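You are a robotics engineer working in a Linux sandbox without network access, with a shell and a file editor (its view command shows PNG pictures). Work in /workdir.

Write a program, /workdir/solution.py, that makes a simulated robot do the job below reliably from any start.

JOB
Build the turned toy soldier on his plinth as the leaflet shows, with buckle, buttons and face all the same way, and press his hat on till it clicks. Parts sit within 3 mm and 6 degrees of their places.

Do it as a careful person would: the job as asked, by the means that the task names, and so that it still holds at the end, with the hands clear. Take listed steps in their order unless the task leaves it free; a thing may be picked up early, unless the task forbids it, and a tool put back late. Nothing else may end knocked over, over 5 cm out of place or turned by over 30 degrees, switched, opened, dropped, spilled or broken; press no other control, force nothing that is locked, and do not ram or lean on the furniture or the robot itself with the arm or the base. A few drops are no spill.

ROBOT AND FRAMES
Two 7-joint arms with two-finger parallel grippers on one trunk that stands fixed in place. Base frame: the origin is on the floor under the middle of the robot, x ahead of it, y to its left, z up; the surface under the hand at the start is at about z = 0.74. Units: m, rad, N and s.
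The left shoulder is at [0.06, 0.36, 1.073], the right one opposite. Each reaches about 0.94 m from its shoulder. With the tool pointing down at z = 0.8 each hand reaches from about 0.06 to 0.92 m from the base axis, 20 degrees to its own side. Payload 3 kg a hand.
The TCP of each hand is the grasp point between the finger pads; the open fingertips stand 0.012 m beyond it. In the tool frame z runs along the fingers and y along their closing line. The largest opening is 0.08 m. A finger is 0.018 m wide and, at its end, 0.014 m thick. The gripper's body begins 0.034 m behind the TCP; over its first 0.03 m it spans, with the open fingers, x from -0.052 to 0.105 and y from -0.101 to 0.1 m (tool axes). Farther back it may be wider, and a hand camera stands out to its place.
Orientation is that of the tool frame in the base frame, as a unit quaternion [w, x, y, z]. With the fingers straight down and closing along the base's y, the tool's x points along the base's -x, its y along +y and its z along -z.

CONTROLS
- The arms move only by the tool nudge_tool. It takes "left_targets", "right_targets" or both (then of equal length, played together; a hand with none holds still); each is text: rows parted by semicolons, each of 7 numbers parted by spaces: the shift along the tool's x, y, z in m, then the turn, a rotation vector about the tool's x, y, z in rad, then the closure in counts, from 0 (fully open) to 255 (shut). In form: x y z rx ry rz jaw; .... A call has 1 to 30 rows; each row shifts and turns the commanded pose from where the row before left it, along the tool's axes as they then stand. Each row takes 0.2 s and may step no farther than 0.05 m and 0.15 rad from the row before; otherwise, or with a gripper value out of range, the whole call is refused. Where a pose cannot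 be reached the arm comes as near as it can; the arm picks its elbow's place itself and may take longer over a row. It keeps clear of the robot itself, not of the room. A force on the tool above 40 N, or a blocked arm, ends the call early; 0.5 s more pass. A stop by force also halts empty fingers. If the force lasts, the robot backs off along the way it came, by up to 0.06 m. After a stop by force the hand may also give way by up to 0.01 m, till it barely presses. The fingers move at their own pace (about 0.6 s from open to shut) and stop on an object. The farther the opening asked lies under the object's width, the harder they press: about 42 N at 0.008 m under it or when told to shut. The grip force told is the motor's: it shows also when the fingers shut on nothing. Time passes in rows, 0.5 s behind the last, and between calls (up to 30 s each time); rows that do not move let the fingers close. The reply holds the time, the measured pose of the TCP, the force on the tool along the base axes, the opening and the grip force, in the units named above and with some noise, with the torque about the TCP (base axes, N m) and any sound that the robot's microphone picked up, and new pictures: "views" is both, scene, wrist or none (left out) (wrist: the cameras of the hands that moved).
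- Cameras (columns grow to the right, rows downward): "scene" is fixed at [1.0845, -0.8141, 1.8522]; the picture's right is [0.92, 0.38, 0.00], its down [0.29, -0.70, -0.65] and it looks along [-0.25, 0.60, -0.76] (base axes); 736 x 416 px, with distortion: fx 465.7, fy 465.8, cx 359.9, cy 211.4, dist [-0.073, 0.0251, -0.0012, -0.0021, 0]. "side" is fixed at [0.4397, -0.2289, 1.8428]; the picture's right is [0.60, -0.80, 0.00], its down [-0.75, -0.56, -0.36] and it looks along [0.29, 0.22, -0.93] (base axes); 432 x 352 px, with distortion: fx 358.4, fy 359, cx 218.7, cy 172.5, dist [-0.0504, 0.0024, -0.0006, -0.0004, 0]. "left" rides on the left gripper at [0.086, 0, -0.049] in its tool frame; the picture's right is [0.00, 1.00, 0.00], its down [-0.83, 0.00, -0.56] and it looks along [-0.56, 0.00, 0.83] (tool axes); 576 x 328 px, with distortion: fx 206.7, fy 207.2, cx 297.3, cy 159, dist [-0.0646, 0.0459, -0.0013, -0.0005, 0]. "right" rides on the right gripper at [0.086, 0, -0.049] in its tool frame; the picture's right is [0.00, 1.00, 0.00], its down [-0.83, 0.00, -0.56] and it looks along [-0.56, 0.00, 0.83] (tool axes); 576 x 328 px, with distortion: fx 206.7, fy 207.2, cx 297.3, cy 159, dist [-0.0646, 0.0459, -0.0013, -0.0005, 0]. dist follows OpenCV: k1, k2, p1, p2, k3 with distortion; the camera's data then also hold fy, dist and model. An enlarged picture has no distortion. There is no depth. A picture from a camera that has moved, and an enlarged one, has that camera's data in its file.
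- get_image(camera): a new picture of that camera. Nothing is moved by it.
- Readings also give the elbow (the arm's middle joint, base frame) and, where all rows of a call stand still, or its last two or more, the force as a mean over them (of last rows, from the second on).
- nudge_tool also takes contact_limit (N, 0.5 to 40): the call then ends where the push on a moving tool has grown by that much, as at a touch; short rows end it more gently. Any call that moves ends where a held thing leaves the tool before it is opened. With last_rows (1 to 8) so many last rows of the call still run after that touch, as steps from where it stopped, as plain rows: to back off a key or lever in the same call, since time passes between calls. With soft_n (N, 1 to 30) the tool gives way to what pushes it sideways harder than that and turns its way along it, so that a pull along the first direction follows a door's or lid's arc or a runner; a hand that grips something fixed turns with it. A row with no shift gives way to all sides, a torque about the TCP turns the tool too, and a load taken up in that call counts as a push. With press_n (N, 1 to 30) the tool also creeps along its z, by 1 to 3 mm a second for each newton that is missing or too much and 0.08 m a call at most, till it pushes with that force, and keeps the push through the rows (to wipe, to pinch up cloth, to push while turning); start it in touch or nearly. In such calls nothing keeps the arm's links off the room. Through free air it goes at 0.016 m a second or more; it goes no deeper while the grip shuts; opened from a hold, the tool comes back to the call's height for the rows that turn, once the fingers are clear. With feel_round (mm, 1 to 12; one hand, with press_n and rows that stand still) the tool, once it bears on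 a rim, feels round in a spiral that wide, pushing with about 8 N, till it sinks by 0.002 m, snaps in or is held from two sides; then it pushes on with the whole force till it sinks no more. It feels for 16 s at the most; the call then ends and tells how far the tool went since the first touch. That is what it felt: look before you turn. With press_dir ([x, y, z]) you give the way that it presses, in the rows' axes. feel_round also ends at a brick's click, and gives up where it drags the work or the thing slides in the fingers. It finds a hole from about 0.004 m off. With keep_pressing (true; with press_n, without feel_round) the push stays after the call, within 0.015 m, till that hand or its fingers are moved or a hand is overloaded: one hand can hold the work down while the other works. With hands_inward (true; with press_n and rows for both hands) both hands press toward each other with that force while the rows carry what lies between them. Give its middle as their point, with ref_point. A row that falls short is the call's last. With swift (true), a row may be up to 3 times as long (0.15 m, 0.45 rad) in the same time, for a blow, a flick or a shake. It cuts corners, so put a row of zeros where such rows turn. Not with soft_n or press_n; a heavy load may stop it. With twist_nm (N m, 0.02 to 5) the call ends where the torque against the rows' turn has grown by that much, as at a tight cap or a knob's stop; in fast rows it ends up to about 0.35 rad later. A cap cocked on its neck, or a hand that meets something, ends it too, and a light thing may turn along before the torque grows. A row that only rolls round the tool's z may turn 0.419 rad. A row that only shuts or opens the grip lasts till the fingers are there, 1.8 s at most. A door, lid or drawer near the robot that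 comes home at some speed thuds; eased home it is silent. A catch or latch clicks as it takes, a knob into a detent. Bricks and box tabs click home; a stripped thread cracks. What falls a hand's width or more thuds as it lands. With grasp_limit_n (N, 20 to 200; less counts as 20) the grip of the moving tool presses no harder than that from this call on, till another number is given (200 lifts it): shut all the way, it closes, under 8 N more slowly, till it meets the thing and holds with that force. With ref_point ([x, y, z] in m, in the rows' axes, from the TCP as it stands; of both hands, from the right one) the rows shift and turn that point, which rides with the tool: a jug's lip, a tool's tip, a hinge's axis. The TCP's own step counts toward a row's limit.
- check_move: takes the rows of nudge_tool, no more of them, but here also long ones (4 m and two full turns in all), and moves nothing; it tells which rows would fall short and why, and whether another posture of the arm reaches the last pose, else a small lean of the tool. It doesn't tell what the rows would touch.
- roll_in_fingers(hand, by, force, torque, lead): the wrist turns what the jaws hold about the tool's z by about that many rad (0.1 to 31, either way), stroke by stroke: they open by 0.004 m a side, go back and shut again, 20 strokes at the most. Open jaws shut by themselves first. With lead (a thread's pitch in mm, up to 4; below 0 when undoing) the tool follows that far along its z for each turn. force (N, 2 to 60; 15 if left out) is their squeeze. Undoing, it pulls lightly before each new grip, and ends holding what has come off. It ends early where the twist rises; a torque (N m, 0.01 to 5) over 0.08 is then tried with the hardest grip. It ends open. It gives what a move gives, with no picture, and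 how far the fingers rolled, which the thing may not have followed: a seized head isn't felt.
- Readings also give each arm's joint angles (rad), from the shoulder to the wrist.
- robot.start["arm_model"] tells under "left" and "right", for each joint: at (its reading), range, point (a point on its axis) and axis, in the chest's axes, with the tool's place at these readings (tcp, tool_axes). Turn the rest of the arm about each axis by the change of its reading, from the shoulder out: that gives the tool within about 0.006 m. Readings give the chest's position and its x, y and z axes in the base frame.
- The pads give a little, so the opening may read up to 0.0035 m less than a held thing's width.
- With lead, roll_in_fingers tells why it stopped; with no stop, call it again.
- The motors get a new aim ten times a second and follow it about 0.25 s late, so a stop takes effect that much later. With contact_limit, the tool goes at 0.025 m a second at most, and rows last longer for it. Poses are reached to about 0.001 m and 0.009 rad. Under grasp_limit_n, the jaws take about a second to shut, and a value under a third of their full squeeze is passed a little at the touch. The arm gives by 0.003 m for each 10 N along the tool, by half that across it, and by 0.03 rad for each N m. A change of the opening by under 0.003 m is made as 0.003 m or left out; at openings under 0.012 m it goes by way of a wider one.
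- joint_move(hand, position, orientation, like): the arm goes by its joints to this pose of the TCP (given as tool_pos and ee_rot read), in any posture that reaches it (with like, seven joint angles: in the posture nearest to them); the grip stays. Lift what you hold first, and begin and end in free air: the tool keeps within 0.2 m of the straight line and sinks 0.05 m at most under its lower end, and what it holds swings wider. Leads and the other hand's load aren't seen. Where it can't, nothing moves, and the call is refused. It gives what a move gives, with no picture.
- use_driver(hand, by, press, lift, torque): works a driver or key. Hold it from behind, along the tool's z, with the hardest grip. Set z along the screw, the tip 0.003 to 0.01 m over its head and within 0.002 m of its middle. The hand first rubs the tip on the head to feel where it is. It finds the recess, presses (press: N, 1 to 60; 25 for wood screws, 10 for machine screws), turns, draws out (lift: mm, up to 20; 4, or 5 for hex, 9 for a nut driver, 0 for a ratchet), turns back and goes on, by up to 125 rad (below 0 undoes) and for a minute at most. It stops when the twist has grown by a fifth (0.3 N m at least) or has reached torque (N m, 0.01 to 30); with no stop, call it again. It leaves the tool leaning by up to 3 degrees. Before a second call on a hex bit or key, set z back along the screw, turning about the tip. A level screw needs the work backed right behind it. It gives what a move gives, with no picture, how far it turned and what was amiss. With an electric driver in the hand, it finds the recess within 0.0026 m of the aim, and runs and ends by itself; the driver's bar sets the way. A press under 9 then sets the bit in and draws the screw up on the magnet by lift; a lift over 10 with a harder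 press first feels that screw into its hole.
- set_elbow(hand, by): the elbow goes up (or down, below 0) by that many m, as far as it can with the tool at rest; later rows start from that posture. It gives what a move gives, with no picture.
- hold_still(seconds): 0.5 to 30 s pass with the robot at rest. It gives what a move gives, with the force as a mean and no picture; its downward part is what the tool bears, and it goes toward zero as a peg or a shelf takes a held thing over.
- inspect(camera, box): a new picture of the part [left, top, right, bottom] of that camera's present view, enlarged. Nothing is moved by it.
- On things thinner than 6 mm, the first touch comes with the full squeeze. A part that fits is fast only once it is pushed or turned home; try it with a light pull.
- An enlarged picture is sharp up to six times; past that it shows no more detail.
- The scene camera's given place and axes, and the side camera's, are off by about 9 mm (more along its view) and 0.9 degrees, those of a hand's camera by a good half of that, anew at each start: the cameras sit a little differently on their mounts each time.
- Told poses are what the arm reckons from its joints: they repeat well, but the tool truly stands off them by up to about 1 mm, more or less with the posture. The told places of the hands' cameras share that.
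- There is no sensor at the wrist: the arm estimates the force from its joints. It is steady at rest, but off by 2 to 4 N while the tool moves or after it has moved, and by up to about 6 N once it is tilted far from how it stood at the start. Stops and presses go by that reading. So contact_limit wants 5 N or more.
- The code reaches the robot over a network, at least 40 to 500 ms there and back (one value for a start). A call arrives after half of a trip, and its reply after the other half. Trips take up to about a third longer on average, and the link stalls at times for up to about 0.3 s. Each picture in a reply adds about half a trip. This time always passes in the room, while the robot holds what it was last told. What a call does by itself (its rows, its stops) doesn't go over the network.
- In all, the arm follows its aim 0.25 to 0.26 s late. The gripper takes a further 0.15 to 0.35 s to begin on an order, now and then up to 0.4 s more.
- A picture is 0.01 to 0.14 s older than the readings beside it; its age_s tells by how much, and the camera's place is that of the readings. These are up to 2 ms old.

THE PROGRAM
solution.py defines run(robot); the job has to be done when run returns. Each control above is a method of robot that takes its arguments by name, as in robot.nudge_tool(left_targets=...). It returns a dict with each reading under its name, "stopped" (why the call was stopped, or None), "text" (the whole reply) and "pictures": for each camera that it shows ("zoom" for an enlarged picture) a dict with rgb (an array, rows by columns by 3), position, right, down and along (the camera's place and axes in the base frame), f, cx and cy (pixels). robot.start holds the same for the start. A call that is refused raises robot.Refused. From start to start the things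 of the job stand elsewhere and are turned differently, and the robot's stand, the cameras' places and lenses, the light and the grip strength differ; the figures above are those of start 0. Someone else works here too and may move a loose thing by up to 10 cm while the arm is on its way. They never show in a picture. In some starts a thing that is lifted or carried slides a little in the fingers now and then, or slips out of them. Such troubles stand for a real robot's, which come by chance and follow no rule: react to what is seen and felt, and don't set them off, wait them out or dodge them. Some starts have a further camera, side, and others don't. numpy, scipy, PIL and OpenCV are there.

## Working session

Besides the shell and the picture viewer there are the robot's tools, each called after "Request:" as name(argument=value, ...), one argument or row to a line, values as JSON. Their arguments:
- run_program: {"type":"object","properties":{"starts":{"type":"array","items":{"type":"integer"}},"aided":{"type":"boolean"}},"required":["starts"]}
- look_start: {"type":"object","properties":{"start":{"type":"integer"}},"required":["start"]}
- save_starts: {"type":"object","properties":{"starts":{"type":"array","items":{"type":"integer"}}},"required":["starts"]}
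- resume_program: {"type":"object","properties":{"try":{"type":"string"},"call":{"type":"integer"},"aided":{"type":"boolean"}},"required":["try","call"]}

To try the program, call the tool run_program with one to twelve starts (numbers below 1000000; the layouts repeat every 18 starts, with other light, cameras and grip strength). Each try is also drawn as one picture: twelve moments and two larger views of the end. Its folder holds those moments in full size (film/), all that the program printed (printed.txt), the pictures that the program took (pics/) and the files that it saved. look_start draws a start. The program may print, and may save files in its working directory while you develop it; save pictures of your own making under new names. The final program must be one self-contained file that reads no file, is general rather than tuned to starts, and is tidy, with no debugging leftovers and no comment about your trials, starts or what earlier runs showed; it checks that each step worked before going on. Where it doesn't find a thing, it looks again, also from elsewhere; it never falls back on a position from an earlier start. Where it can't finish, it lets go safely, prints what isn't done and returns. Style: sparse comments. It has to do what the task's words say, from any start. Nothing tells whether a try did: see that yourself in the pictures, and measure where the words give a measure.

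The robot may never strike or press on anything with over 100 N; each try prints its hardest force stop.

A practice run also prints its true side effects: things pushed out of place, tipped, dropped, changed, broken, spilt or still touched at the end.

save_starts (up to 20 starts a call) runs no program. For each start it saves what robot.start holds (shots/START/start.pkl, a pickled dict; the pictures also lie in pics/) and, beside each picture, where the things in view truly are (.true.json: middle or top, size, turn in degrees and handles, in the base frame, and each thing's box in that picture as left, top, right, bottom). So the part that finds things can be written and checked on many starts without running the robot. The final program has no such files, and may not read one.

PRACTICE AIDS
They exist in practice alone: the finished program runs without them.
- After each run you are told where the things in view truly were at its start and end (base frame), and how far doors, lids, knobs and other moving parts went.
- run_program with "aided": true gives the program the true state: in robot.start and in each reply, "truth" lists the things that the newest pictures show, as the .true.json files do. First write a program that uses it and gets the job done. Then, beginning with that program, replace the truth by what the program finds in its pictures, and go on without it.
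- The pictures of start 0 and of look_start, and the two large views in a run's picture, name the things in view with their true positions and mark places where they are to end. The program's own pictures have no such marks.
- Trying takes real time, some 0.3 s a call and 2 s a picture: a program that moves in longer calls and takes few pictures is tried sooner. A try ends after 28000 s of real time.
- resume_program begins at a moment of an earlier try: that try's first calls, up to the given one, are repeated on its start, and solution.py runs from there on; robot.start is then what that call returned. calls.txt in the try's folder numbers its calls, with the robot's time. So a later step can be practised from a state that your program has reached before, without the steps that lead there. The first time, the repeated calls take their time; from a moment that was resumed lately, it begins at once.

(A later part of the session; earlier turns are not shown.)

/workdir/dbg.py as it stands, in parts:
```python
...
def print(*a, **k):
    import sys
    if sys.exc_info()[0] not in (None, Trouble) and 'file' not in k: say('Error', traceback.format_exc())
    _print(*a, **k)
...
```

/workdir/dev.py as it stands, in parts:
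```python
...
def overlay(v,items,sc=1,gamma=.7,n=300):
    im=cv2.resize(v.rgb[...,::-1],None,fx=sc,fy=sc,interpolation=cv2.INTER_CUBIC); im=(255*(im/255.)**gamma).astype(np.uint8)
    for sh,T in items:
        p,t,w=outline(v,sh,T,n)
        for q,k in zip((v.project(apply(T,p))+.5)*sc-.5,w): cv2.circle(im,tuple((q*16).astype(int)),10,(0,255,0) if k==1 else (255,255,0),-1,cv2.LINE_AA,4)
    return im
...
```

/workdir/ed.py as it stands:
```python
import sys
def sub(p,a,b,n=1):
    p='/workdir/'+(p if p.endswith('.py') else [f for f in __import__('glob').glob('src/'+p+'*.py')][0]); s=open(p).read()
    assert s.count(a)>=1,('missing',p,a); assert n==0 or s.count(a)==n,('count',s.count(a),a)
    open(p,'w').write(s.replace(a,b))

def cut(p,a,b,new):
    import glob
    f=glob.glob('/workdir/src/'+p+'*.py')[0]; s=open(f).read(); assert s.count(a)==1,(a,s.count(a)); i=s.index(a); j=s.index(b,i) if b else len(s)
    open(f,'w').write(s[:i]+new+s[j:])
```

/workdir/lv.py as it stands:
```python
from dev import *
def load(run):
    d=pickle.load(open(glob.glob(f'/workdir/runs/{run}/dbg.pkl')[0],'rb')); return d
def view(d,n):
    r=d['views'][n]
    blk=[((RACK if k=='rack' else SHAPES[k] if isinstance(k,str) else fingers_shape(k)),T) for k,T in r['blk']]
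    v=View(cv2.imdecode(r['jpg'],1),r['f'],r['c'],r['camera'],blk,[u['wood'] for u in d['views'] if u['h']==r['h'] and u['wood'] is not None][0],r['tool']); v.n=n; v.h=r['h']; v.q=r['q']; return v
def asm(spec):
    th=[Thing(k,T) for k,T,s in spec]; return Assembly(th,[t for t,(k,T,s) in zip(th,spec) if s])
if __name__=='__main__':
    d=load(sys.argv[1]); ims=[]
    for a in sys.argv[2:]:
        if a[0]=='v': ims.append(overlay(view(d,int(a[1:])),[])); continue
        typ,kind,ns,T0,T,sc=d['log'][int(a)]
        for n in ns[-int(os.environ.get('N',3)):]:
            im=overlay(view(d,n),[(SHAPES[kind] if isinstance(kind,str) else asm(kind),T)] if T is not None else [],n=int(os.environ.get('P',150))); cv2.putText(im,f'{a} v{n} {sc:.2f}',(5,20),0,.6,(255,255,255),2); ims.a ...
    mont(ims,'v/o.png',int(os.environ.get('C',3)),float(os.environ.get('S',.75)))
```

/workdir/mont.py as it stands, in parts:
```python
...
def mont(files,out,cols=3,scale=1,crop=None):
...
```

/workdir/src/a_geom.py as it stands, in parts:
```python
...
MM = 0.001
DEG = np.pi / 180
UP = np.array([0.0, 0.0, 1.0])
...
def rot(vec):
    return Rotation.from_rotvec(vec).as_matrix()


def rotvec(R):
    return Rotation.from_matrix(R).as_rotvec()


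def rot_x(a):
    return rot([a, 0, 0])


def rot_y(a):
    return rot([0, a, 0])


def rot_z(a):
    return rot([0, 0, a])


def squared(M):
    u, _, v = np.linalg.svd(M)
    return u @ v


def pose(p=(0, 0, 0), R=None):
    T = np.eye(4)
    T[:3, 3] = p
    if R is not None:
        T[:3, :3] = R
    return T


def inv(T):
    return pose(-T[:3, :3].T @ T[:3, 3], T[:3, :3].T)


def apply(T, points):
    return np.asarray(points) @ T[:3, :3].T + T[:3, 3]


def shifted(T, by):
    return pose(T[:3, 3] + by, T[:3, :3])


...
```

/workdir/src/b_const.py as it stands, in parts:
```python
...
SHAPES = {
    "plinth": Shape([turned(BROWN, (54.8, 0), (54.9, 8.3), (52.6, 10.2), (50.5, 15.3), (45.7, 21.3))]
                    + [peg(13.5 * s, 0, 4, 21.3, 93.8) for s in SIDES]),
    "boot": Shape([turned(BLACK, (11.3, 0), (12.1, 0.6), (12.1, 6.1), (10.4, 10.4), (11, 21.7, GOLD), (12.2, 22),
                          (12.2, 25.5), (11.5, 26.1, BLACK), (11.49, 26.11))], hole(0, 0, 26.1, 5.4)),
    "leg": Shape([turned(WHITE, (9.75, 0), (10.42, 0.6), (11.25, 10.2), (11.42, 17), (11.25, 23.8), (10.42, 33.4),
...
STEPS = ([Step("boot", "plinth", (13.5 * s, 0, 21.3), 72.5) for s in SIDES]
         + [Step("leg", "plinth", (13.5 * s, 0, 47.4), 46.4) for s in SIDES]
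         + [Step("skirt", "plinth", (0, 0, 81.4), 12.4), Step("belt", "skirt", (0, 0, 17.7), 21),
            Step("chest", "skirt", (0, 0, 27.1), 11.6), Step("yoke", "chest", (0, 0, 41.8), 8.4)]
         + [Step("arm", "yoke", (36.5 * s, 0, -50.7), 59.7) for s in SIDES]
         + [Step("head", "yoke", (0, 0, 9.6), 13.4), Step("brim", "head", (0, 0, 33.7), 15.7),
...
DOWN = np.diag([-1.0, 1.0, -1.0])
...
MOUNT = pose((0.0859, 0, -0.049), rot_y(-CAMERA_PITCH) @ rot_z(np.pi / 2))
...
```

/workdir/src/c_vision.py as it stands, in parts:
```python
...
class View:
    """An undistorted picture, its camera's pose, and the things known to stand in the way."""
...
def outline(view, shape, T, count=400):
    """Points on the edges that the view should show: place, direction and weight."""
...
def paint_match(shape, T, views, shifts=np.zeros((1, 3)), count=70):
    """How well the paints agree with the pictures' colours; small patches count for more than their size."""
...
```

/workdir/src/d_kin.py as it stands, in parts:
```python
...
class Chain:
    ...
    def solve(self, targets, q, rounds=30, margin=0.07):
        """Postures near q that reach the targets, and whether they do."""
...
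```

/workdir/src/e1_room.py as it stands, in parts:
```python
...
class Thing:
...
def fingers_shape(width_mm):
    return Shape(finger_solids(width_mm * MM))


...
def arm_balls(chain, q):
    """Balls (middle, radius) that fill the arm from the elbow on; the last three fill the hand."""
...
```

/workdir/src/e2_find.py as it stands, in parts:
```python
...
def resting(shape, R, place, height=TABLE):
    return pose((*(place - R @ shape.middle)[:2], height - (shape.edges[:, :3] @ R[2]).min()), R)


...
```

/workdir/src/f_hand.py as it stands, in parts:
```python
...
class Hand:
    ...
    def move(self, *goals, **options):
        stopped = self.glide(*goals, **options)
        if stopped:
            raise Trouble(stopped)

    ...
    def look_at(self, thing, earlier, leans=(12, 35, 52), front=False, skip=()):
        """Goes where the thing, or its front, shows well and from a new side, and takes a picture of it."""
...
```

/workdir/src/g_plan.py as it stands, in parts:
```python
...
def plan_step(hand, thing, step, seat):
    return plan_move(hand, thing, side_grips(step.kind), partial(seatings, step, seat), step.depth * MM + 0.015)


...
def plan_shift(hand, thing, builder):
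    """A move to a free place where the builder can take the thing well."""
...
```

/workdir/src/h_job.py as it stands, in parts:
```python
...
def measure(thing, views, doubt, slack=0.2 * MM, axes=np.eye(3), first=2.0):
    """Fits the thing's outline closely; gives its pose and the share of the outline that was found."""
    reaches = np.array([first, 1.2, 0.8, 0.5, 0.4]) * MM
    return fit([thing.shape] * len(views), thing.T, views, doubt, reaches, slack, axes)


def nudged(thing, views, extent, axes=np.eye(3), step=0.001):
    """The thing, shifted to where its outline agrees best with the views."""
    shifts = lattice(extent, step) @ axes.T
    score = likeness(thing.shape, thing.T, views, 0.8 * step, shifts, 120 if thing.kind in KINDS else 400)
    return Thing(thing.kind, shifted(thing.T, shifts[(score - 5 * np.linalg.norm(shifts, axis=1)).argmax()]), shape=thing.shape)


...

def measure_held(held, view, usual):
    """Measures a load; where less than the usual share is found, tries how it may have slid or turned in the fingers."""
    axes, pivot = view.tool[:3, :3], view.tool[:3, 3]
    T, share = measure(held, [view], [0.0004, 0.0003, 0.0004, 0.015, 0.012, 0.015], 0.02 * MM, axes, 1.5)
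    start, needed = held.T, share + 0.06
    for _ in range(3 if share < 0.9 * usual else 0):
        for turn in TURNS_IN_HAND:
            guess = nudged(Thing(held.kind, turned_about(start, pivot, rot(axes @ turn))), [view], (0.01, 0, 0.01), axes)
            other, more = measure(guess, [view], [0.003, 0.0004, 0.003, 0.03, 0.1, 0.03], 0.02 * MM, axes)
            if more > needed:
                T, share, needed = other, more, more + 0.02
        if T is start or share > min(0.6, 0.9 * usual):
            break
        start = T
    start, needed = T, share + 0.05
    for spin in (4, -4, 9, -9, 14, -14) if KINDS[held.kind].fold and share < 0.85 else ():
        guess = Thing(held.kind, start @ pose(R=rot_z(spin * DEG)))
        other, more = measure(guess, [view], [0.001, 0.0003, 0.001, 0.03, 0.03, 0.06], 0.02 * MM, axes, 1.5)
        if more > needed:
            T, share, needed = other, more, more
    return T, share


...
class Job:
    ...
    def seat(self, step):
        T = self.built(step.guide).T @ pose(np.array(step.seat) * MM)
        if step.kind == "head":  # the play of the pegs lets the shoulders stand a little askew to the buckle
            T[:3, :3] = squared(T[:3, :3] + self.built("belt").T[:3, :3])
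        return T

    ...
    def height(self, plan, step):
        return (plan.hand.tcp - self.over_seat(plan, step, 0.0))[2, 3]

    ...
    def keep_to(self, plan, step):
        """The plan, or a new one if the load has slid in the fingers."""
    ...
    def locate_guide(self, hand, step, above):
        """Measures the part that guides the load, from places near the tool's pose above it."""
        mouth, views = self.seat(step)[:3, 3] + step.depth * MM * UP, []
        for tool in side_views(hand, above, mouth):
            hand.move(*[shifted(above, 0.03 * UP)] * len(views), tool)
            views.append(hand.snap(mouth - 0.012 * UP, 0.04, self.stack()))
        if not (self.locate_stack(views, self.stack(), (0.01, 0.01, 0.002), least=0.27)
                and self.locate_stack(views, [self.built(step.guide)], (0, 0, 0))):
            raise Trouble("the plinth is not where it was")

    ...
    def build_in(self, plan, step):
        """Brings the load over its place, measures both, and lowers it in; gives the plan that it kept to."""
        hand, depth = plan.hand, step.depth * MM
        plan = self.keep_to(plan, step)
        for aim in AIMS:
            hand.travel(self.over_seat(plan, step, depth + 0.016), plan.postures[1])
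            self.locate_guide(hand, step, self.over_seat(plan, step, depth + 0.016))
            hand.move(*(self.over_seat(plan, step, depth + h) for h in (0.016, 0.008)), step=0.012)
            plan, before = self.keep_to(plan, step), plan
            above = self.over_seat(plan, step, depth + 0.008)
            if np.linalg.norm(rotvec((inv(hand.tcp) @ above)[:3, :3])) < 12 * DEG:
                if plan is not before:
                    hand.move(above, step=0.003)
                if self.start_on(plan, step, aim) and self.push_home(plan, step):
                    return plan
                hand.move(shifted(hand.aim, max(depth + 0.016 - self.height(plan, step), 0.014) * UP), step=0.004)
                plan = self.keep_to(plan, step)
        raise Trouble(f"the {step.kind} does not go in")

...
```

```bash
cd /workdir; cat > t146.py <<'E'
from lv import *
d=load('047_start146')
def pic(n,h=1,run='046_start146'):
    j=json.load(open(f'/workdir/runs/{run}/pics/{n}_zoom.json'))
    tool=pose(j['position'],squared(np.c_[j['right'],j['down'],j['along']]))@inv(MOUNT)
    rgb=cv2.imread(f'/workdir/runs/{run}/pics/{n}_zoom.png')[...,::-1].copy()
    wood=[u['wood'] for u in d['views'] if u['h']==('left','right')[h] and u['wood'] is not None][0]
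    return View(rgb,j['f'],(j['cx'],j['cy']),tool@d['mounts'][h],[(fingers_shape(51),tool)],wood,tool)
if __name__=='__main__':
    v=pic(698); ims=[]
    L=pose((0,0,0.0095),DOWN)
    th=nudged(Thing('brim',v.tool@L),[v],(0.004,0.002,0.004))
    T,s=measure(th,[v],[0.002]*3+[0.03]*3,0.02*MM)
    L=inv(v.tool)@T; print(L[:3,3]*1e3,L[:3,2],s); usual=s
    for n in (698,710,720):
        v=pic(n); held=Thing('brim',v.tool@L)
        T0,s0=measure(held,[v],[0.0004,0.0003,0.0004,0.015,0.012,0.015],0.02*MM,v.tool[:3,:3],1.5)
        T,s=measure_held(held,v,usual)
        for X,sc in((T0,s0),(T,s)):
            M=inv(v.tool)@X; print(n,f'{sc:.2f}',M[:3,3]*1e3,M[:3,2],paint_match(SHAPES['brim'],X,[v]))
            ims.append(overlay(v,[(SHAPES['brim'],X)],gamma=.45,n=120))
    mont(ims,'v/o.png',2,1.1)
E
python3 t146.py
```

```text
[-0.46 -0.03 10.17] [ 0.    0.04 -1.  ] 0.7377825796639068
698 0.75 [-0.46 -0.03 10.17] [ 0.    0.04 -1.  ] [0.87]
698 0.75 [-0.46 -0.03 10.17] [ 0.    0.04 -1.  ] [0.87]
710 0.28 [-0.48 -0.16 10.24] [-0.01  0.03 -1.  ] [0.89]
710 0.55 [-0.41 -0.03 12.91] [ 0.01  0.01 -1.  ] [0.87]
720 0.29 [-0.46 -0.2  10.12] [-0.    0.03 -1.  ] [0.76]
720 0.74 [-0.46 -0.07 13.  ] [ 0.    0.01 -1.  ] [0.81]
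```

View /workdir/v/o.png

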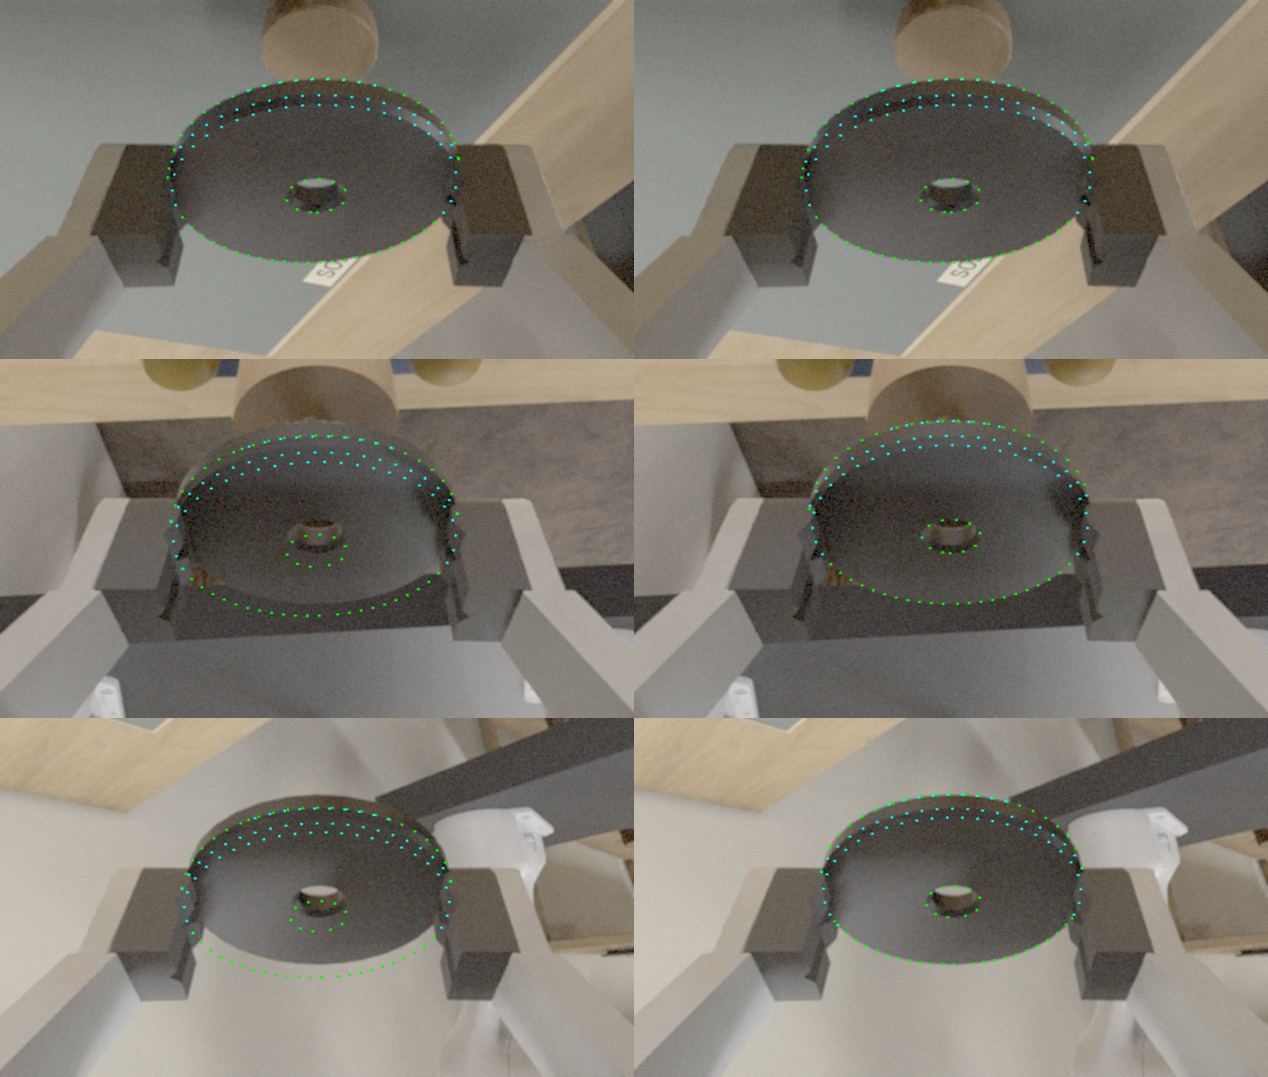

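```bash
cd /workdir; cat > /tmp/a.py <<'E'
from t146 import *
s=pickle.load(open(glob.glob('shots/*/start.pkl')[0],'rb'))
for n in (698,710,720):
    v=pic(n); h,w=v.rgb.shape[:2]
    ray=np.r_[(np.array([w-1,h-1])/2-v.centre)/v.f,1]
    depth=v.f*(SHAPES['brim'].size+0.006)/((h-1)/2)
    print(n,'believed middle in tool',apply(d['mounts'][1],ray*depth)*1e3)
v=pic(698)
th=nudged(Thing('brim',v.tool@pose((0,0,0.0095),DOWN)),[v],(0.004,0.002,0.004))
L=inv(v.tool)@measure(th,[v],[0.002]*3+[0.03]*3,0.02*MM)[0]
v=pic(710); rng=np.random.default_rng(0)
for k in range(14):
    L2=pose(rng.normal(0,.0003,3),rot(rng.normal(0,.008,3)))@L@pose(R=rot_z(rng.uniform(0,6)))
    T,s=measure_held(Thing('brim',v.tool@L2),v,0.75)
    M=inv(v.tool)@T; print(f'{s:.2f}',apply(M,SHAPES['brim'].middle)*1e3,M[:3,2],paint_match(SHAPES['brim'],T,[v]))
E
python3 - < /tmp/a.py
```

```text
698 believed middle in tool [1.47 0.19 7.36]
710 believed middle in tool [1.48 0.03 6.65]
720 believed middle in tool [ 7.65 -0.22  4.25]
0.55 [-0.53 -0.01 10.56] [ 0.01  0.01 -1.  ] [0.91]
0.55 [-0.51 -0.02 10.55] [ 0.01  0.01 -1.  ] [0.83]
0.54 [-0.43 -0.02 10.48] [ 0.01  0.01 -1.  ] [0.92]
0.55 [-0.4  -0.03 10.47] [ 0.01  0.01 -1.  ] [0.9]
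0.54 [-0.49  0.01 10.54] [ 0.01  0.01 -1.  ] [0.9]
0.55 [-0.4  -0.02 10.46] [ 0.01  0.01 -1.  ] [0.9]
0.55 [-0.51  0.01 10.54] [ 0.01  0.01 -1.  ] [0.88]
0.54 [-0.46  0.02 10.53] [ 0.01  0.01 -1.  ] [0.87]
0.54 [-0.41  0.01 10.47] [ 0.01  0.01 -1.  ] [0.91]
0.54 [-0.47  0.01 10.52] [ 0.01  0.01 -1.  ] [0.87]
0.54 [-0.48  0.02 10.54] [ 0.01  0.01 -1.  ] [0.89]
0.54 [-0.5  -0.01 10.54] [ 0.01  0.01 -1.  ] [0.89]
0.55 [-0.43 -0.01 10.49] [ 0.01  0.01 -1.  ] [0.9]
0.53 [-0.5  -0.   10.54] [ 0.01  0.01 -1.  ] [0.9]
```

```bash
cd /workdir; cat > /tmp/a.py <<'E'
from t146 import *
v=pic(698)
th=nudged(Thing('brim',v.tool@pose((0,0,0.0095),DOWN)),[v],(0.004,0.002,0.004))
L=inv(v.tool)@measure(th,[v],[0.002]*3+[0.03]*3,0.02*MM)[0]
rng=np.random.default_rng(0); ims=[]
for w in (50,51,52):
  for peg in (0,1):
    v=pic(710); v.blockers=[(fingers_shape(w),v.tool)]+[(SHAPES['head'],pose((0.7265,-0.0195,0.8999)))]*peg
    for k in range(3):
        L2=pose(rng.normal(0,.0003,3),rot(rng.normal(0,.008,3)))@L@pose(R=rot_z(rng.uniform(0,6)))
        T,s=measure_held(Thing('brim',v.tool@L2),v,0.75)
        M=inv(v.tool)@T; print(w,peg,f'{s:.2f}',apply(M,SHAPES['brim'].middle)*1e3,M[:3,2],paint_match(SHAPES['brim'],T,[v]),len(outline(v,SHAPES['brim'],T,200)[0]))
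v=pic(710); axes=v.tool[:3,:3]
for dz in (-14,-12,-10,-8):
    for dx in (-4,0,4):
        g=Thing('brim',v.tool@pose((dx*MM,0,dz*MM))@L)
        T,s=measure(g,[v],[0.003, 0.0004, 0.003, 0.03, 0.1, 0.03], 0.02 * MM, axes)
        M=inv(v.tool)@T; print(dx,dz,f'{s:.2f}',apply(M,SHAPES['brim'].middle)*1e3,M[:3,2],paint_match(SHAPES['brim'],T,[v]),len(outline(v,SHAPES['brim'],T,200)[0]))
        ims.append(overlay(v,[(SHAPES['brim'],T)],gamma=.45,n=120))
mont(ims,'v/o.png',3,.8)
E
python3 - < /tmp/a.py
```

```text
50 0 0.57 [-0.35 -0.01 10.43] [ 0.01  0.01 -1.  ] [0.89] 178
50 0 0.57 [-0.42  0.01 10.49] [ 0.01  0.01 -1.  ] [0.85] 180
50 0 0.55 [-0.29 -0.02 10.39] [ 0.01  0.01 -1.  ] [0.91] 177
50 1 0.56 [-5.32 -0.22 -3.33] [-0.38  0.05 -0.92] [0.97] 190
50 1 0.57 [-0.39 -0.01 10.47] [ 0.01  0.01 -1.  ] [0.9] 180
50 1 0.56 [-0.32  0.05 10.43] [ 0.01  0.01 -1.  ] [0.92] 178
51 0 0.55 [-0.51  0.01 10.54] [ 0.01  0.01 -1.  ] [0.88] 191
51 0 0.54 [-0.46  0.02 10.53] [ 0.01  0.01 -1.  ] [0.87] 190
51 0 0.54 [-0.41  0.01 10.47] [ 0.01  0.01 -1.  ] [0.91] 188
51 1 0.54 [-0.47  0.01 10.52] [ 0.01  0.01 -1.  ] [0.87] 190
51 1 0.54 [-0.48  0.02 10.54] [ 0.01  0.01 -1.  ] [0.89] 190
51 1 0.54 [-0.5  -0.01 10.54] [ 0.01  0.01 -1.  ] [0.89] 191
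52 0 0.53 [-0.42 -0.01 10.48] [ 0.01  0.01 -1.  ] [0.9] 194
52 0 0.54 [-0.49 -0.01 10.54] [ 0.01  0.01 -1.  ] [0.93] 195
52 0 0.56 [-9.29 -0.35 -1.7 ] [-0.38  0.05 -0.92] [0.97] 200
52 1 0.55 [-0.44  0.   10.49] [ 0.01  0.01 -1.  ] [0.87] 195
52 1 0.56 [-0.56  0.   10.57] [ 0.01  0.01 -1.  ] [0.84] 194
52 1 0.54 [-0.46  0.01 10.51] [ 0.01  0.01 -1.  ] [0.9] 194
-4 -14 0.17 [-6.66  0.27 -5.23] [ 0.02  0.04 -1.  ] [0.94] 191
0 -14 0.16 [-1.69 -0.11 -5.7 ] [ 0.    0.04 -1.  ] [0.93] 193
4 -14 0.17 [ 3.09  0.01 -5.95] [ 0.    0.05 -1.  ] [0.99] 194
-4 -12 0.17 [-3.01 -0.04 -5.3 ] [-0.01  0.05 -1.  ] [0.91] 194
0 -12 0.19 [-3.18 -0.1  -2.44] [ 0.01  0.05 -1.  ] [0.94] 192
4 -12 0.18 [ 4.33 -0.19 -4.84] [ 0.01  0.05 -1.  ] [0.96] 193
-4 -10 0.19 [-3.17 -0.07 -2.5 ] [-0.02  0.04 -1.  ] [0.91] 192
0 -10 0.20 [-2.45  0.16 -1.6 ] [ 0.03  0.02 -1.  ] [0.93] 190
4 -10 0.17 [ 1.23 -0.01 -1.21] [ 0.02  0.04 -1.  ] [0.92] 192
-4 -8 0.20 [-3.41 -0.12 -0.86] [-0.01  0.05 -1.  ] [0.94] 192
0 -8 0.19 [-1.28  0.46  0.35] [ 0.    0.03 -1.  ] [0.9] 189
4 -8 0.16 [ 3.56 -0.09 -0.54] [ 0.01  0.04 -1.  ] [0.91] 193
```

```bash
cd /workdir; python3 - <<'E'
import glob,re,numpy as np
rows=[];n=0;sh={}
for f in sorted(glob.glob('runs/*/log.txt')):
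    if int(f[5:8])<24: continue
    for l in open(f):
        m=re.match(r'\s*[\d.]+\s+held (\d+) (\w+) \[(\d+)\] ([\d.]+) d \[(.*?)\] r \[(.*?)\]',l)
        if m:
            n+=1; d=np.array(m[5].split(),float); r=np.array(m[6].split(),float); sh.setdefault(m[2],[]).append(float(m[4]))
            if np.linalg.norm(d)>2.5 or np.linalg.norm(r)>4: rows.append((f[5:-8],m[1],m[2],m[4],d,r))
print(n,len(rows))
for r in rows: print(*r)
for k,v in sh.items(): print(k,len(v),np.percentile(v,[0,1,5,50]).round(2))
E
```

```text
2092 48
026_start74 63 skirt 0.90 [ 0.  -0.   3.6] [-0.1 -0.1  1.4]
026_start79 69 skirt 0.92 [-0.1  0.1  0.9] [ 1.2  0.1 -6. ]
026_start79 206 plume 0.73 [-0.1  0.5  0.3] [-4.6 -0.1  0.1]
026_start81 82 belt 0.84 [ 0.5 -0.1  0.2] [-0.4 -0.1  6.9]
026_start81 185 hat 0.87 [ 0.3 -0.  -0.1] [-0.7 -0.   4.8]
026_start86 202 plume 0.71 [-0.4 -0.   0.7] [0.5 6.1 0. ]
026_start87 108 yoke 0.94 [ 0.1 -0.   0.7] [0.4 0.1 5.3]
026_start87 198 plume 0.72 [-0.1  0.6  0.3] [-5.7 -0.4 -0. ]
031_start90 106 chest 0.88 [ 0.1 -0.3  3.8] [-0.1 -3.1 -1.8]
031_start91 162 head 0.66 [-0.1  0.4  0.1] [ 6.2 -0.  10.7]
031_start91 214 plume 0.73 [-0.2  0.2 -0.1] [ -1.7  -0.2 -11.9]
031_start92 191 plume 0.67 [-0.2  0.5 -0.6] [-5.1  0.1  0.1]
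031_start95 199 plume 0.74 [ 1.4 -0.  -1. ] [-0.2 -4.7 -0.1]
031_start98 191 yoke 0.93 [ 0.6 -0.1  3.6] [-0.2  0.1 -0.3]
032_start101 132 arm 0.67 [-1.6  1.7  1.4] [0.1 1.3 4.9]
032_start101 189 plume 0.75 [ 3.1 -0.  -2.4] [ 0.1 -6.3  0.1]
032_start102 148 arm 0.68 [ 0.9  0.  -0.4] [-4.8  0.4 -0.7]
032_start103 178 brim 0.87 [-3.2  0.2 -0.2] [0.6 0.2 0. ]
032_start103 220 plume 0.74 [ 1.6  0.1 -1.2] [ 0.3 -4.  -0.1]
032_start107 159 brim 0.81 [ 3.7 -0.2 -0.9] [ 1.2 -0.1  0.2]
032_start107 193 plume 0.76 [ 0.6 -0.  -0.4] [-0.5 -2.2 11.8]
032_start108 9 boot 0.99 [ 1.4 -0.4  2.6] [ 0.4 -6.5  0. ]
033_start111 122 arm 0.89 [ 0.  -0.2  2.6] [ 0.4  3.6 -0.2]
033_start112 25 boot 0.92 [ 2.2 -0.   1.5] [-0.  -2.7  0.3]
033_start112 197 plume 0.76 [-0.2  0.5 -0.2] [-0.9  0.5  4.3]
033_start113 202 brim 0.89 [-0.2  0.  -2.1] [-2.5  0.1  5. ]
033_start114 19 boot 0.83 [ 1.3  0.1 -0.3] [-0.2  6.  -0.3]
033_start114 183 plume 0.76 [-0.3 -0.4 -0.7] [ 4.1  0.3 -0.1]
033_start115 22 boot 0.94 [-0.8  0.   4.7] [ 0.2  1.6 -0.1]
033_start115 121 arm 0.84 [-1.6  0.6  1.6] [ 1.5 -5.3  3.7]
033_start116 223 plume 0.74 [-0.1  0.1  0.1] [-1.1 -4.1  0.2]
033_start117 75 belt 0.87 [ 0.  -0.   4.4] [-0.2  0.1  0.1]
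033_start117 103 yoke 0.95 [-0.7 -0.1  3.2] [ 0.1 -0.2  0. ]
033_start117 157 head 0.82 [2.2 0.2 1.5] [0.  0.2 0.2]
033_start117 215 plume 0.67 [ 3.3 -0.  -2.3] [-0.9 -6.3 -0.4]
038_start8 129 arm 0.66 [ 3.2 -0.   1.9] [0.1 7.8 0.1]
044_start5045 23 boot 0.98 [ 3.6 -0.1  4.1] [ 0.  -8.8 -0.6]
044_start5045 152 arm 0.68 [-2.9  0.   2.2] [ 0.1  0.1 -0.2]
044_start5045 205 plume 0.58 [ 5.7 -0.1 -4.4] [  0.6 -13.   -0.1]
044_start5050 6 boot 0.97 [0.9 0.  3. ] [  0.  -10.2  -0.1]
044_start5050 108 yoke 0.80 [ 0.9 -0.1  2.5] [ 0.4  0.1 -0.3]
044_start5050 164 brim 0.86 [-1.8  0.  -1.8] [-0.3 -0.   0.2]
044_start5075 76 belt 0.79 [0.3 0.1 3.2] [-1.7 -0.3  2.8]
044_start5075 137 arm 0.67 [-3.1  0.1  2.2] [-0.   1.9  0. ]
044_start5075 192 plume 0.72 [ 0.4 -0.7 -0.4] [ 8.5 -0.4  0. ]
044_start5088 172 brim 0.86 [ 4.9  0.1 -0.2] [-0.3 -0.5  4.9]
044_start5088 206 plume 0.78 [ 2.2  0.  -1.9] [-0.2 -4.2  5.1]
044_start5094 9 boot 0.78 [-2.2  0.1  1.4] [-0.2  2.2  0.1]
boot 318 [0.48 0.71 0.79 0.91]
leg 319 [0.   0.67 0.71 0.82]
skirt 159 [0.76 0.79 0.87 0.92]
belt 154 [0.66 0.7  0.72 0.81]
chest 146 [0.53 0.61 0.63 0.75]
yoke 142 [0.73 0.8  0.83 0.91]
arm 283 [0.55 0.58 0.64 0.79]
head 143 [0.55 0.58 0.62 0.77]
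brim 143 [0.63 0.67 0.71 0.81]
hat 142 [0.77 0.77 0.79 0.85]
plume 143 [0.54 0.59 0.64 0.72]
```

```bash
cd /workdir; cat pt2.py | head -40; cat > t147.py <<'E'
from lv import *
d=load('047_start146')
s=pickle.load(open('shots/2/start.pkl','rb'))
class R: start=s
job=Job(R); room=job.room
room.wall=.628; room.top=np.array([(.53, room.wall), (.53, room.wall - 1.33), (1.04, room.wall - 1.33), (1.04, room.wall)]); room.brink = room.wall - 1.43
room.things=[Thing(k,T,built=b,berth=be) for k,T,b,be in d['things']]
for h,m in zip(job.hands,d['mounts']): h.mount=m
for h,o in zip(job.hands,job.hands[::-1]):
    q=h.chain.solve(pose((0.37,0.34*h.side,1.07),DOWN)[None],np.array([[0.3,0.3,0,2,0,0.8,0.3]]))[0]; h.q=q[0]; o.partner=arm_balls(h.chain,q)[0][0]
hand=job.hands[0]
if __name__=='__main__':
    print(hand.chain.shoulder, hand.chain.low, hand.chain.high)
    for lean in (0,20,40,50,60,70,80,90,100):
        best=0
        for r in np.arange(.8,1.2,.005):
            T=pose((0.06+r,0.36,0.77),rot_y(-lean*DEG)@DOWN)
            Ts=np.array([T,T@pose(R=rot_z(np.pi))])
            seeds=np.array([[0,1,0,1,0,1,0],[0,1,0,1,0,0,0],[0,1,0,1,0,-.5,0],[0,1,0,1,0,1,-3],[0,1,0,1,0,0,-3],[0,1,0,1,3,.5,0],[0,1,0,1,-3,.5,0]],float)
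            q,ok=hand.chain.solve(np.repeat(Ts,len(seeds),0),np.tile(seeds,(2,1)),60)
            if ok.any(): best=(round(r,3),q[ok][0].round(2))
        print(lean,best)
    chest=[t for t in room.things if t.kind=='chest'][0]
    chest.T=pose((0.987,0.238,0.74),rot_z(-93*DEG)); chest.berth=.001
    t=time.time(); p=plan_step(hand,chest,STEPS[6],job.seat(STEPS[6])); print('step',p and (p.cost,(chest.T@p.take)[:3,2]),time.time()-t)
    t=time.time(); p=plan_shift(hand,chest,hand); print('shift',p and (p.cost,(chest.T@p.take)[:3,2]),time.time()-t)
E
python3 t147.py
```

```text
from lv import *
class R0: pass
def world(run,lay):
    d=load(run); rb=R0(); rb.start=pickle.load(open(f'shots/{lay}/start.pkl','rb'))
    room=Room(); room.wall=float([l for l in open(f'runs/{run}/log.txt') if ' wall ' in l][0].split()[2])
    room.top=np.array([(.53,room.wall),(.53,room.wall-1.33),(1.04,room.wall-1.33),(1.04,room.wall)]); room.brink=room.wall-1.43
    room.things=[Thing(k,T,built=b,berth=be) for k,T,b,be in d['things']]
    return room,{h:Hand(rb,h,room) for h in('left','right')}
if __name__=='__main__':
    room,H=world('019_start15',15); h=H['right']
    th=[t for t in room.things if t.kind=='arm' and not t.built][0]; T0=th.T; print(th.middle,th.T[:3,2])
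    for dx in (0,.01,-.01):
      for a in (0,45,90,135,180,225):
        th.T=shifted(turned_about(T0,th.middle if dx==0 and a==0 else apply(T0,th.shape.middle),rot_z(a*DEG)),(dx,0,0))
        t=time.time(); p=plan_shift(h,th,h); print(dx,a,th.T[:3,2].round(2),p and (round(p.cost,2),p.grips.width,p.opening,(th.T@p.take)[:3,2].round(2)),f'{time.time()-t:.0f}s',flush=True)
[0.06 0.36 1.07] [-2.86 -1.73 -2.86  0.1  -2.86 -0.58 -3.65] [2.86 1.73 2.86 3.04 2.86 3.12 2.08]
0 (np.float64(0.8), array([-0.  ,  1.39,  0.  ,  0.57, -0.  ,  1.18, -0.  ]))
20 (np.float64(0.855), array([-0.  ,  1.39,  0.  ,  0.69,  0.  ,  0.71, -0.  ]))
40 (np.float64(0.89), array([-0.  ,  1.54,  0.  ,  0.58,  0.  ,  0.33, -0.  ]))
50 (np.float64(0.89), array([-0.  ,  1.54,  0.  ,  0.68,  0.  ,  0.05, -0.  ]))
60 (np.float64(0.885), array([-0.  ,  1.62,  0.  ,  0.63, -0.  , -0.16, -0.  ]))
70 (np.float64(0.865), array([-0.  ,  1.63,  0.  ,  0.72, -0.  , -0.43, -0.  ]))
80 (np.float64(0.88), array([ 0.34,  1.64, -0.91,  0.61, -2.73,  0.3 ,  0.58]))
90 (np.float64(0.89), array([-0.28,  1.66,  0.78,  0.59,  2.6 ,  0.51, -3.47]))
100 (np.float64(0.89), array([-0.21,  1.66,  0.56,  0.6 ,  2.68,  0.77, -3.33]))
step None 0.08753776550292969
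shift None 0.5589900016784668
```

```bash
cd /workdir; cat > /tmp/a.py <<'E'
from t147 import *
class Stop(Exception): pass
def tr(self,target,near=None): raise Stop()
Hand.travel=tr
room.things=[t for t in room.things if t.kind not in ('chest','yoke')]
for kind,k,R in (('chest',6,rot_z(-93*DEG)),('chest',6,rot_z(0)),('yoke',7,rot_z(30*DEG)),('belt',5,rot_z(30*DEG)),('leg',2,np.eye(3)),('leg',2,rot_z(.5)@rot_x(np.pi/2)),('boot',0,np.eye(3)),('arm',8,rot_z(.5)@rot_x(85*DEG))):
    out=[]
    for r in (.83,.85,.87,.88,.89,.90,.91):
        th=Thing(kind,resting(SHAPES[kind],R,np.array([0.06+r,0.36,0])),berth=.001); room.things.append(th)
        try: hand.look_at(th,[])
        except Stop: look='L'
        except Trouble: look='-'
        seat=shifted(job.seat(STEPS[6]),0.05*UP)
        p=plan_step(hand,th,STEPS[k],seat); q=p or plan_shift(hand,th,hand)
        out.append(f'{r}:{look}{"P" if p else "S" if q else "-"}')
        room.things.remove(th)
    print(kind,*out,flush=True)
E
python3 - < /tmp/a.py
```

```text
chest 0.83:LP 0.85:LP 0.87:LP 0.88:LP 0.89:LP 0.9:LP 0.91:L-
chest 0.83:LP 0.85:LP 0.87:LS 0.88:LS 0.89:LS 0.9:LS 0.91:L-
yoke 0.83:LP 0.85:LP 0.87:LP 0.88:LP 0.89:LP 0.9:L- 0.91:L-
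belt 0.83:LS 0.85:LS 0.87:LS 0.88:LS 0.89:LS 0.9:L- 0.91:L-
leg 0.83:LP 0.85:LP 0.87:LP 0.88:LP 0.89:LP 0.9:LP 0.91:L-
leg 0.83:LS 0.85:LP 0.87:LP 0.88:LS 0.89:LS 0.9:L- 0.91:L-
boot 0.83:LP 0.85:LP 0.87:LP 0.88:LP 0.89:LP 0.9:LP 0.91:L-
arm 0.83:LP 0.85:LS 0.87:LS 0.88:LS 0.89:LS 0.9:LS 0.91:L-
```

```bash
cd /workdir; cp -r src bak/src046; cat > /tmp/e.py <<'E'
from ed import *
sub('h_job','''def measure_held(held, view, usual):
''','''def surprise(thing, T):
    """How much more of its outline must be found before such a slide of the thing is believed."""
    shift, turn = apply(T, thing.shape.middle) - thing.middle, rotvec((inv(thing.T) @ T)[:3, :3])
    return (shift @ shift) / 0.03 ** 2 + (turn @ turn) / (80 * DEG) ** 2


def measure_held(held, view, usual):
''')
sub('h_job','''    start, needed = held.T, share + 0.06
''','''    start, needed = held.T, share + 0.04
''')
sub('h_job','''            if more > needed:
                T, share, needed = other, more, more + 0.02
''','''            if more - surprise(held, other) > needed:
                T, share, needed = other, more, more - surprise(held, other) + 0.01
''')
sub('h_job','''            hand.move(*[shifted(above, 0.03 * UP)] * len(views), tool)
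''','''            hand.move(shifted(above, 0.03 * UP), tool)
''')
sub('h_job','''for h in (0.016, 0.008)), step=0.012)''','''for h in (0.04, 0.008)), step=0.012)''')
sub('h_job','''                hand.move(shifted(hand.aim, max(depth + 0.016 - self.height(plan, step), 0.014) * UP), step=0.004)
                plan = self.keep_to(plan, step)
''','''            hand.move(shifted(hand.aim, max(depth + 0.016 - self.height(plan, step), 0.014) * UP), step=0.004)
            plan = self.keep_to(plan, step)
''')
E
python3 - < /tmp/e.py; cat > t_held.py <<'E'
from lv import *
import sys
res=[]
for f in sorted(glob.glob('runs/*/log.txt')):
    if int(f[5:8])<31: continue
    d=None; usual={}
    for l in open(f):
        if re.match(r'\s*[\d.]+ grasp',l): usual=0
        m=re.match(r'\s*[\d.]+\s+held (\d+) (\w+) \[(\d+)\] ([\d.]+) d \[(.*?)\] r \[(.*?)\]',l)
        if not m: continue
        dd=np.array(m[5].split(),float); r=np.array(m[6].split(),float); u=usual or 1.0; usual=max(usual or 0,float(m[4]))
        if np.linalg.norm(dd)>2.0 or np.linalg.norm(r)>3.5:
            d=d or load(f[5:-8]); typ,kind,ns,T0,T,sc=d['log'][int(m[1])]; v=view(d,ns[0])
            T2,s2=measure_held(Thing(kind,T0),v,u); mid=SHAPES[kind].middle
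            e=np.linalg.norm(apply(T2,mid)-apply(T,mid))*1e3; a=np.linalg.norm(rotvec((inv(T)@T2)[:3,:3]))/DEG
            print(f[5:-8],m[1],kind,f'usual {u:.2f} old {sc:.2f} new {s2:.2f} slide {np.linalg.norm(dd):.1f} {np.linalg.norm(r):.1f} diff {e:.1f}mm {a:.1f}deg','<<<'*bool(e>.7 or a>2),flush=True)
E
python3 t_held.py > /tmp/held.txt; wc -l /tmp/held.txt; grep '<<<' /tmp/held.txt
```

```text
47 /tmp/held.txt
031_start90 19 boot usual 1.00 old 0.92 new 0.93 slide 2.3 1.0 diff 0.0mm 2.7deg <<<
031_start91 214 plume usual 1.00 old 0.73 new 0.72 slide 0.3 12.0 diff 0.3mm 17.1deg <<<
032_start101 189 plume usual 0.73 old 0.75 new 0.74 slide 3.9 6.3 diff 1.8mm 3.3deg <<<
032_start107 193 plume usual 0.78 old 0.76 new 0.74 slide 0.7 12.0 diff 0.7mm 11.9deg <<<
033_start112 25 boot usual 0.94 old 0.92 new 0.94 slide 2.7 2.7 diff 0.0mm 3.8deg <<<
033_start114 19 boot usual 1.00 old 0.83 new 0.84 slide 1.3 6.0 diff 0.0mm 3.9deg <<<
033_start115 121 arm usual 0.75 old 0.84 new 0.84 slide 2.3 6.6 diff 0.8mm 4.0deg <<<
044_start5045 205 plume usual 1.00 old 0.58 new 0.51 slide 7.2 13.0 diff 7.1mm 13.0deg <<<
044_start5088 172 brim usual 1.00 old 0.86 new 0.87 slide 4.9 4.9 diff 0.0mm 5.0deg <<<
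```

```bash
cd /workdir; cat > /tmp/a.py <<'E'
from lv import *
ims=[]
for run,i,u in (('032_start101',189,.73),('044_start5045',205,1.)):
    d=load(run); typ,kind,ns,T0,T,sc=d['log'][i]; v=view(d,ns[0])
    T2,s2=measure_held(Thing(kind,T0),v,u)
    for X in (T0,T,T2):
        M=inv(v.tool)@X; print(apply(M,SHAPES[kind].middle)*1e3,M[:3,2],M[:3,3]*1e3)
        ims.append(overlay(v,[(SHAPES[kind],X)],n=100))
mont(ims,'v/o.png',3,.9)
E
python3 - < /tmp/a.py; grep -n "plume" runs/044_start5045/log.txt | tail -22 | cut -c1-170;  grep -n "held.*plume" runs/032_start101/log.txt | cut -c1-170
```

```text
[-0.72 -0.12  8.51] [ 0.    0.02 -1.  ] [-0.75 -0.49 27.75]
[ 2.34 -0.15  6.09] [ 0.11  0.02 -0.99] [ 0.2  -0.55 25.21]
[ 0.88 -0.16  7.18] [ 0.05  0.03 -1.  ] [-0.15 -0.67 26.39]
[-0.06 -0.    8.97] [-0.  0. -1.] [-0.05 -0.   28.22]
[ 5.6  -0.06  4.59] [ 0.22  0.01 -0.97] [ 1.29 -0.25 23.35]
[-0.02  0.01  8.98] [-0.    0.01 -1.  ] [ 0.01 -0.14 28.23]
647:1379.9   held 206 plume [215] 0.54 d [ 0. -0. -0.] r [-0.   0.2 -0. ]
665:      plume 0.83 [ 706.9 -394.7  749.6] tilt 95
666:1412.3 do_step plume
668:1412.3 study plume
669:1433.2   pin 207 plume [228] 0.79 [ 702.2 -392.7  758.2] tilt 97.5 yaw 83.6
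670:1440.9   pin 208 plume [228, 229] 0.71 [ 702.1 -392.5  758.6] tilt 97.9 yaw 82.5
671:1440.9 PLAN right plume cost 1.06 rough False w 16 open 23 toolz [-0.12, 0.14, -0.98] -> [-0.39, 0.92, 0.0] end [704.7 -19.6 962.6]
672:1440.9 grasp plume
674:1451.3   measure 209 plume [230] 0.81 d [ 0.  -0.3  0.3] r [-0.  -0.3 -0. ]
675:1451.3   measure 210 plume [230] 0.81 d [ 0. -0. -0.] r [-0. -0. -0.]
680:1459.4   measure 211 plume [230, 231] 0.83 d [ 0.  -0.  -0.1] r [ 0.  -0.  -0.1]
681:1459.4   measure 212 plume [231] 0.83 d [-0.1 -0.   0. ] r [ 0.   0.1 -0.1]
683:1464.2 build_in plume
684:1465.4   held 213 plume [232] 0.81 d [ 0.   0.  -0.3] r [0.  0.3 0. ]
686:1473.2 locate_guide plume
689:1483.1   held 216 plume [235] 0.77 d [ 0. -0.  0.] r [-0.  -0.1  0.1]
690:1483.1 start_on plume
693:1487.0 push_home plume
695:1489.5   seat error plume 0.3 1.0 0.3
698:1494.5 check_seat plume plume
701:1500.8   measure 218 plume [237] 0.71 d [-0.5  0.1 -0.4] r [ 0.   0.4 -0.3]
702:1500.8   seat error plume 0.5 0.6 0.4
544:1151.7   held 185 plume [187] 0.73 d [-0.2 -0.2  0.4] r [ 1.1 -0.2  0.1]
549:1169.4   held 188 plume [190] 0.72 d [-0.   0.1  0.1] r [-0. -0.  0.]
555:1176.2   held 189 plume [191] 0.75 d [ 3.1 -0.  -2.4] r [ 0.1 -6.3  0.1]
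```

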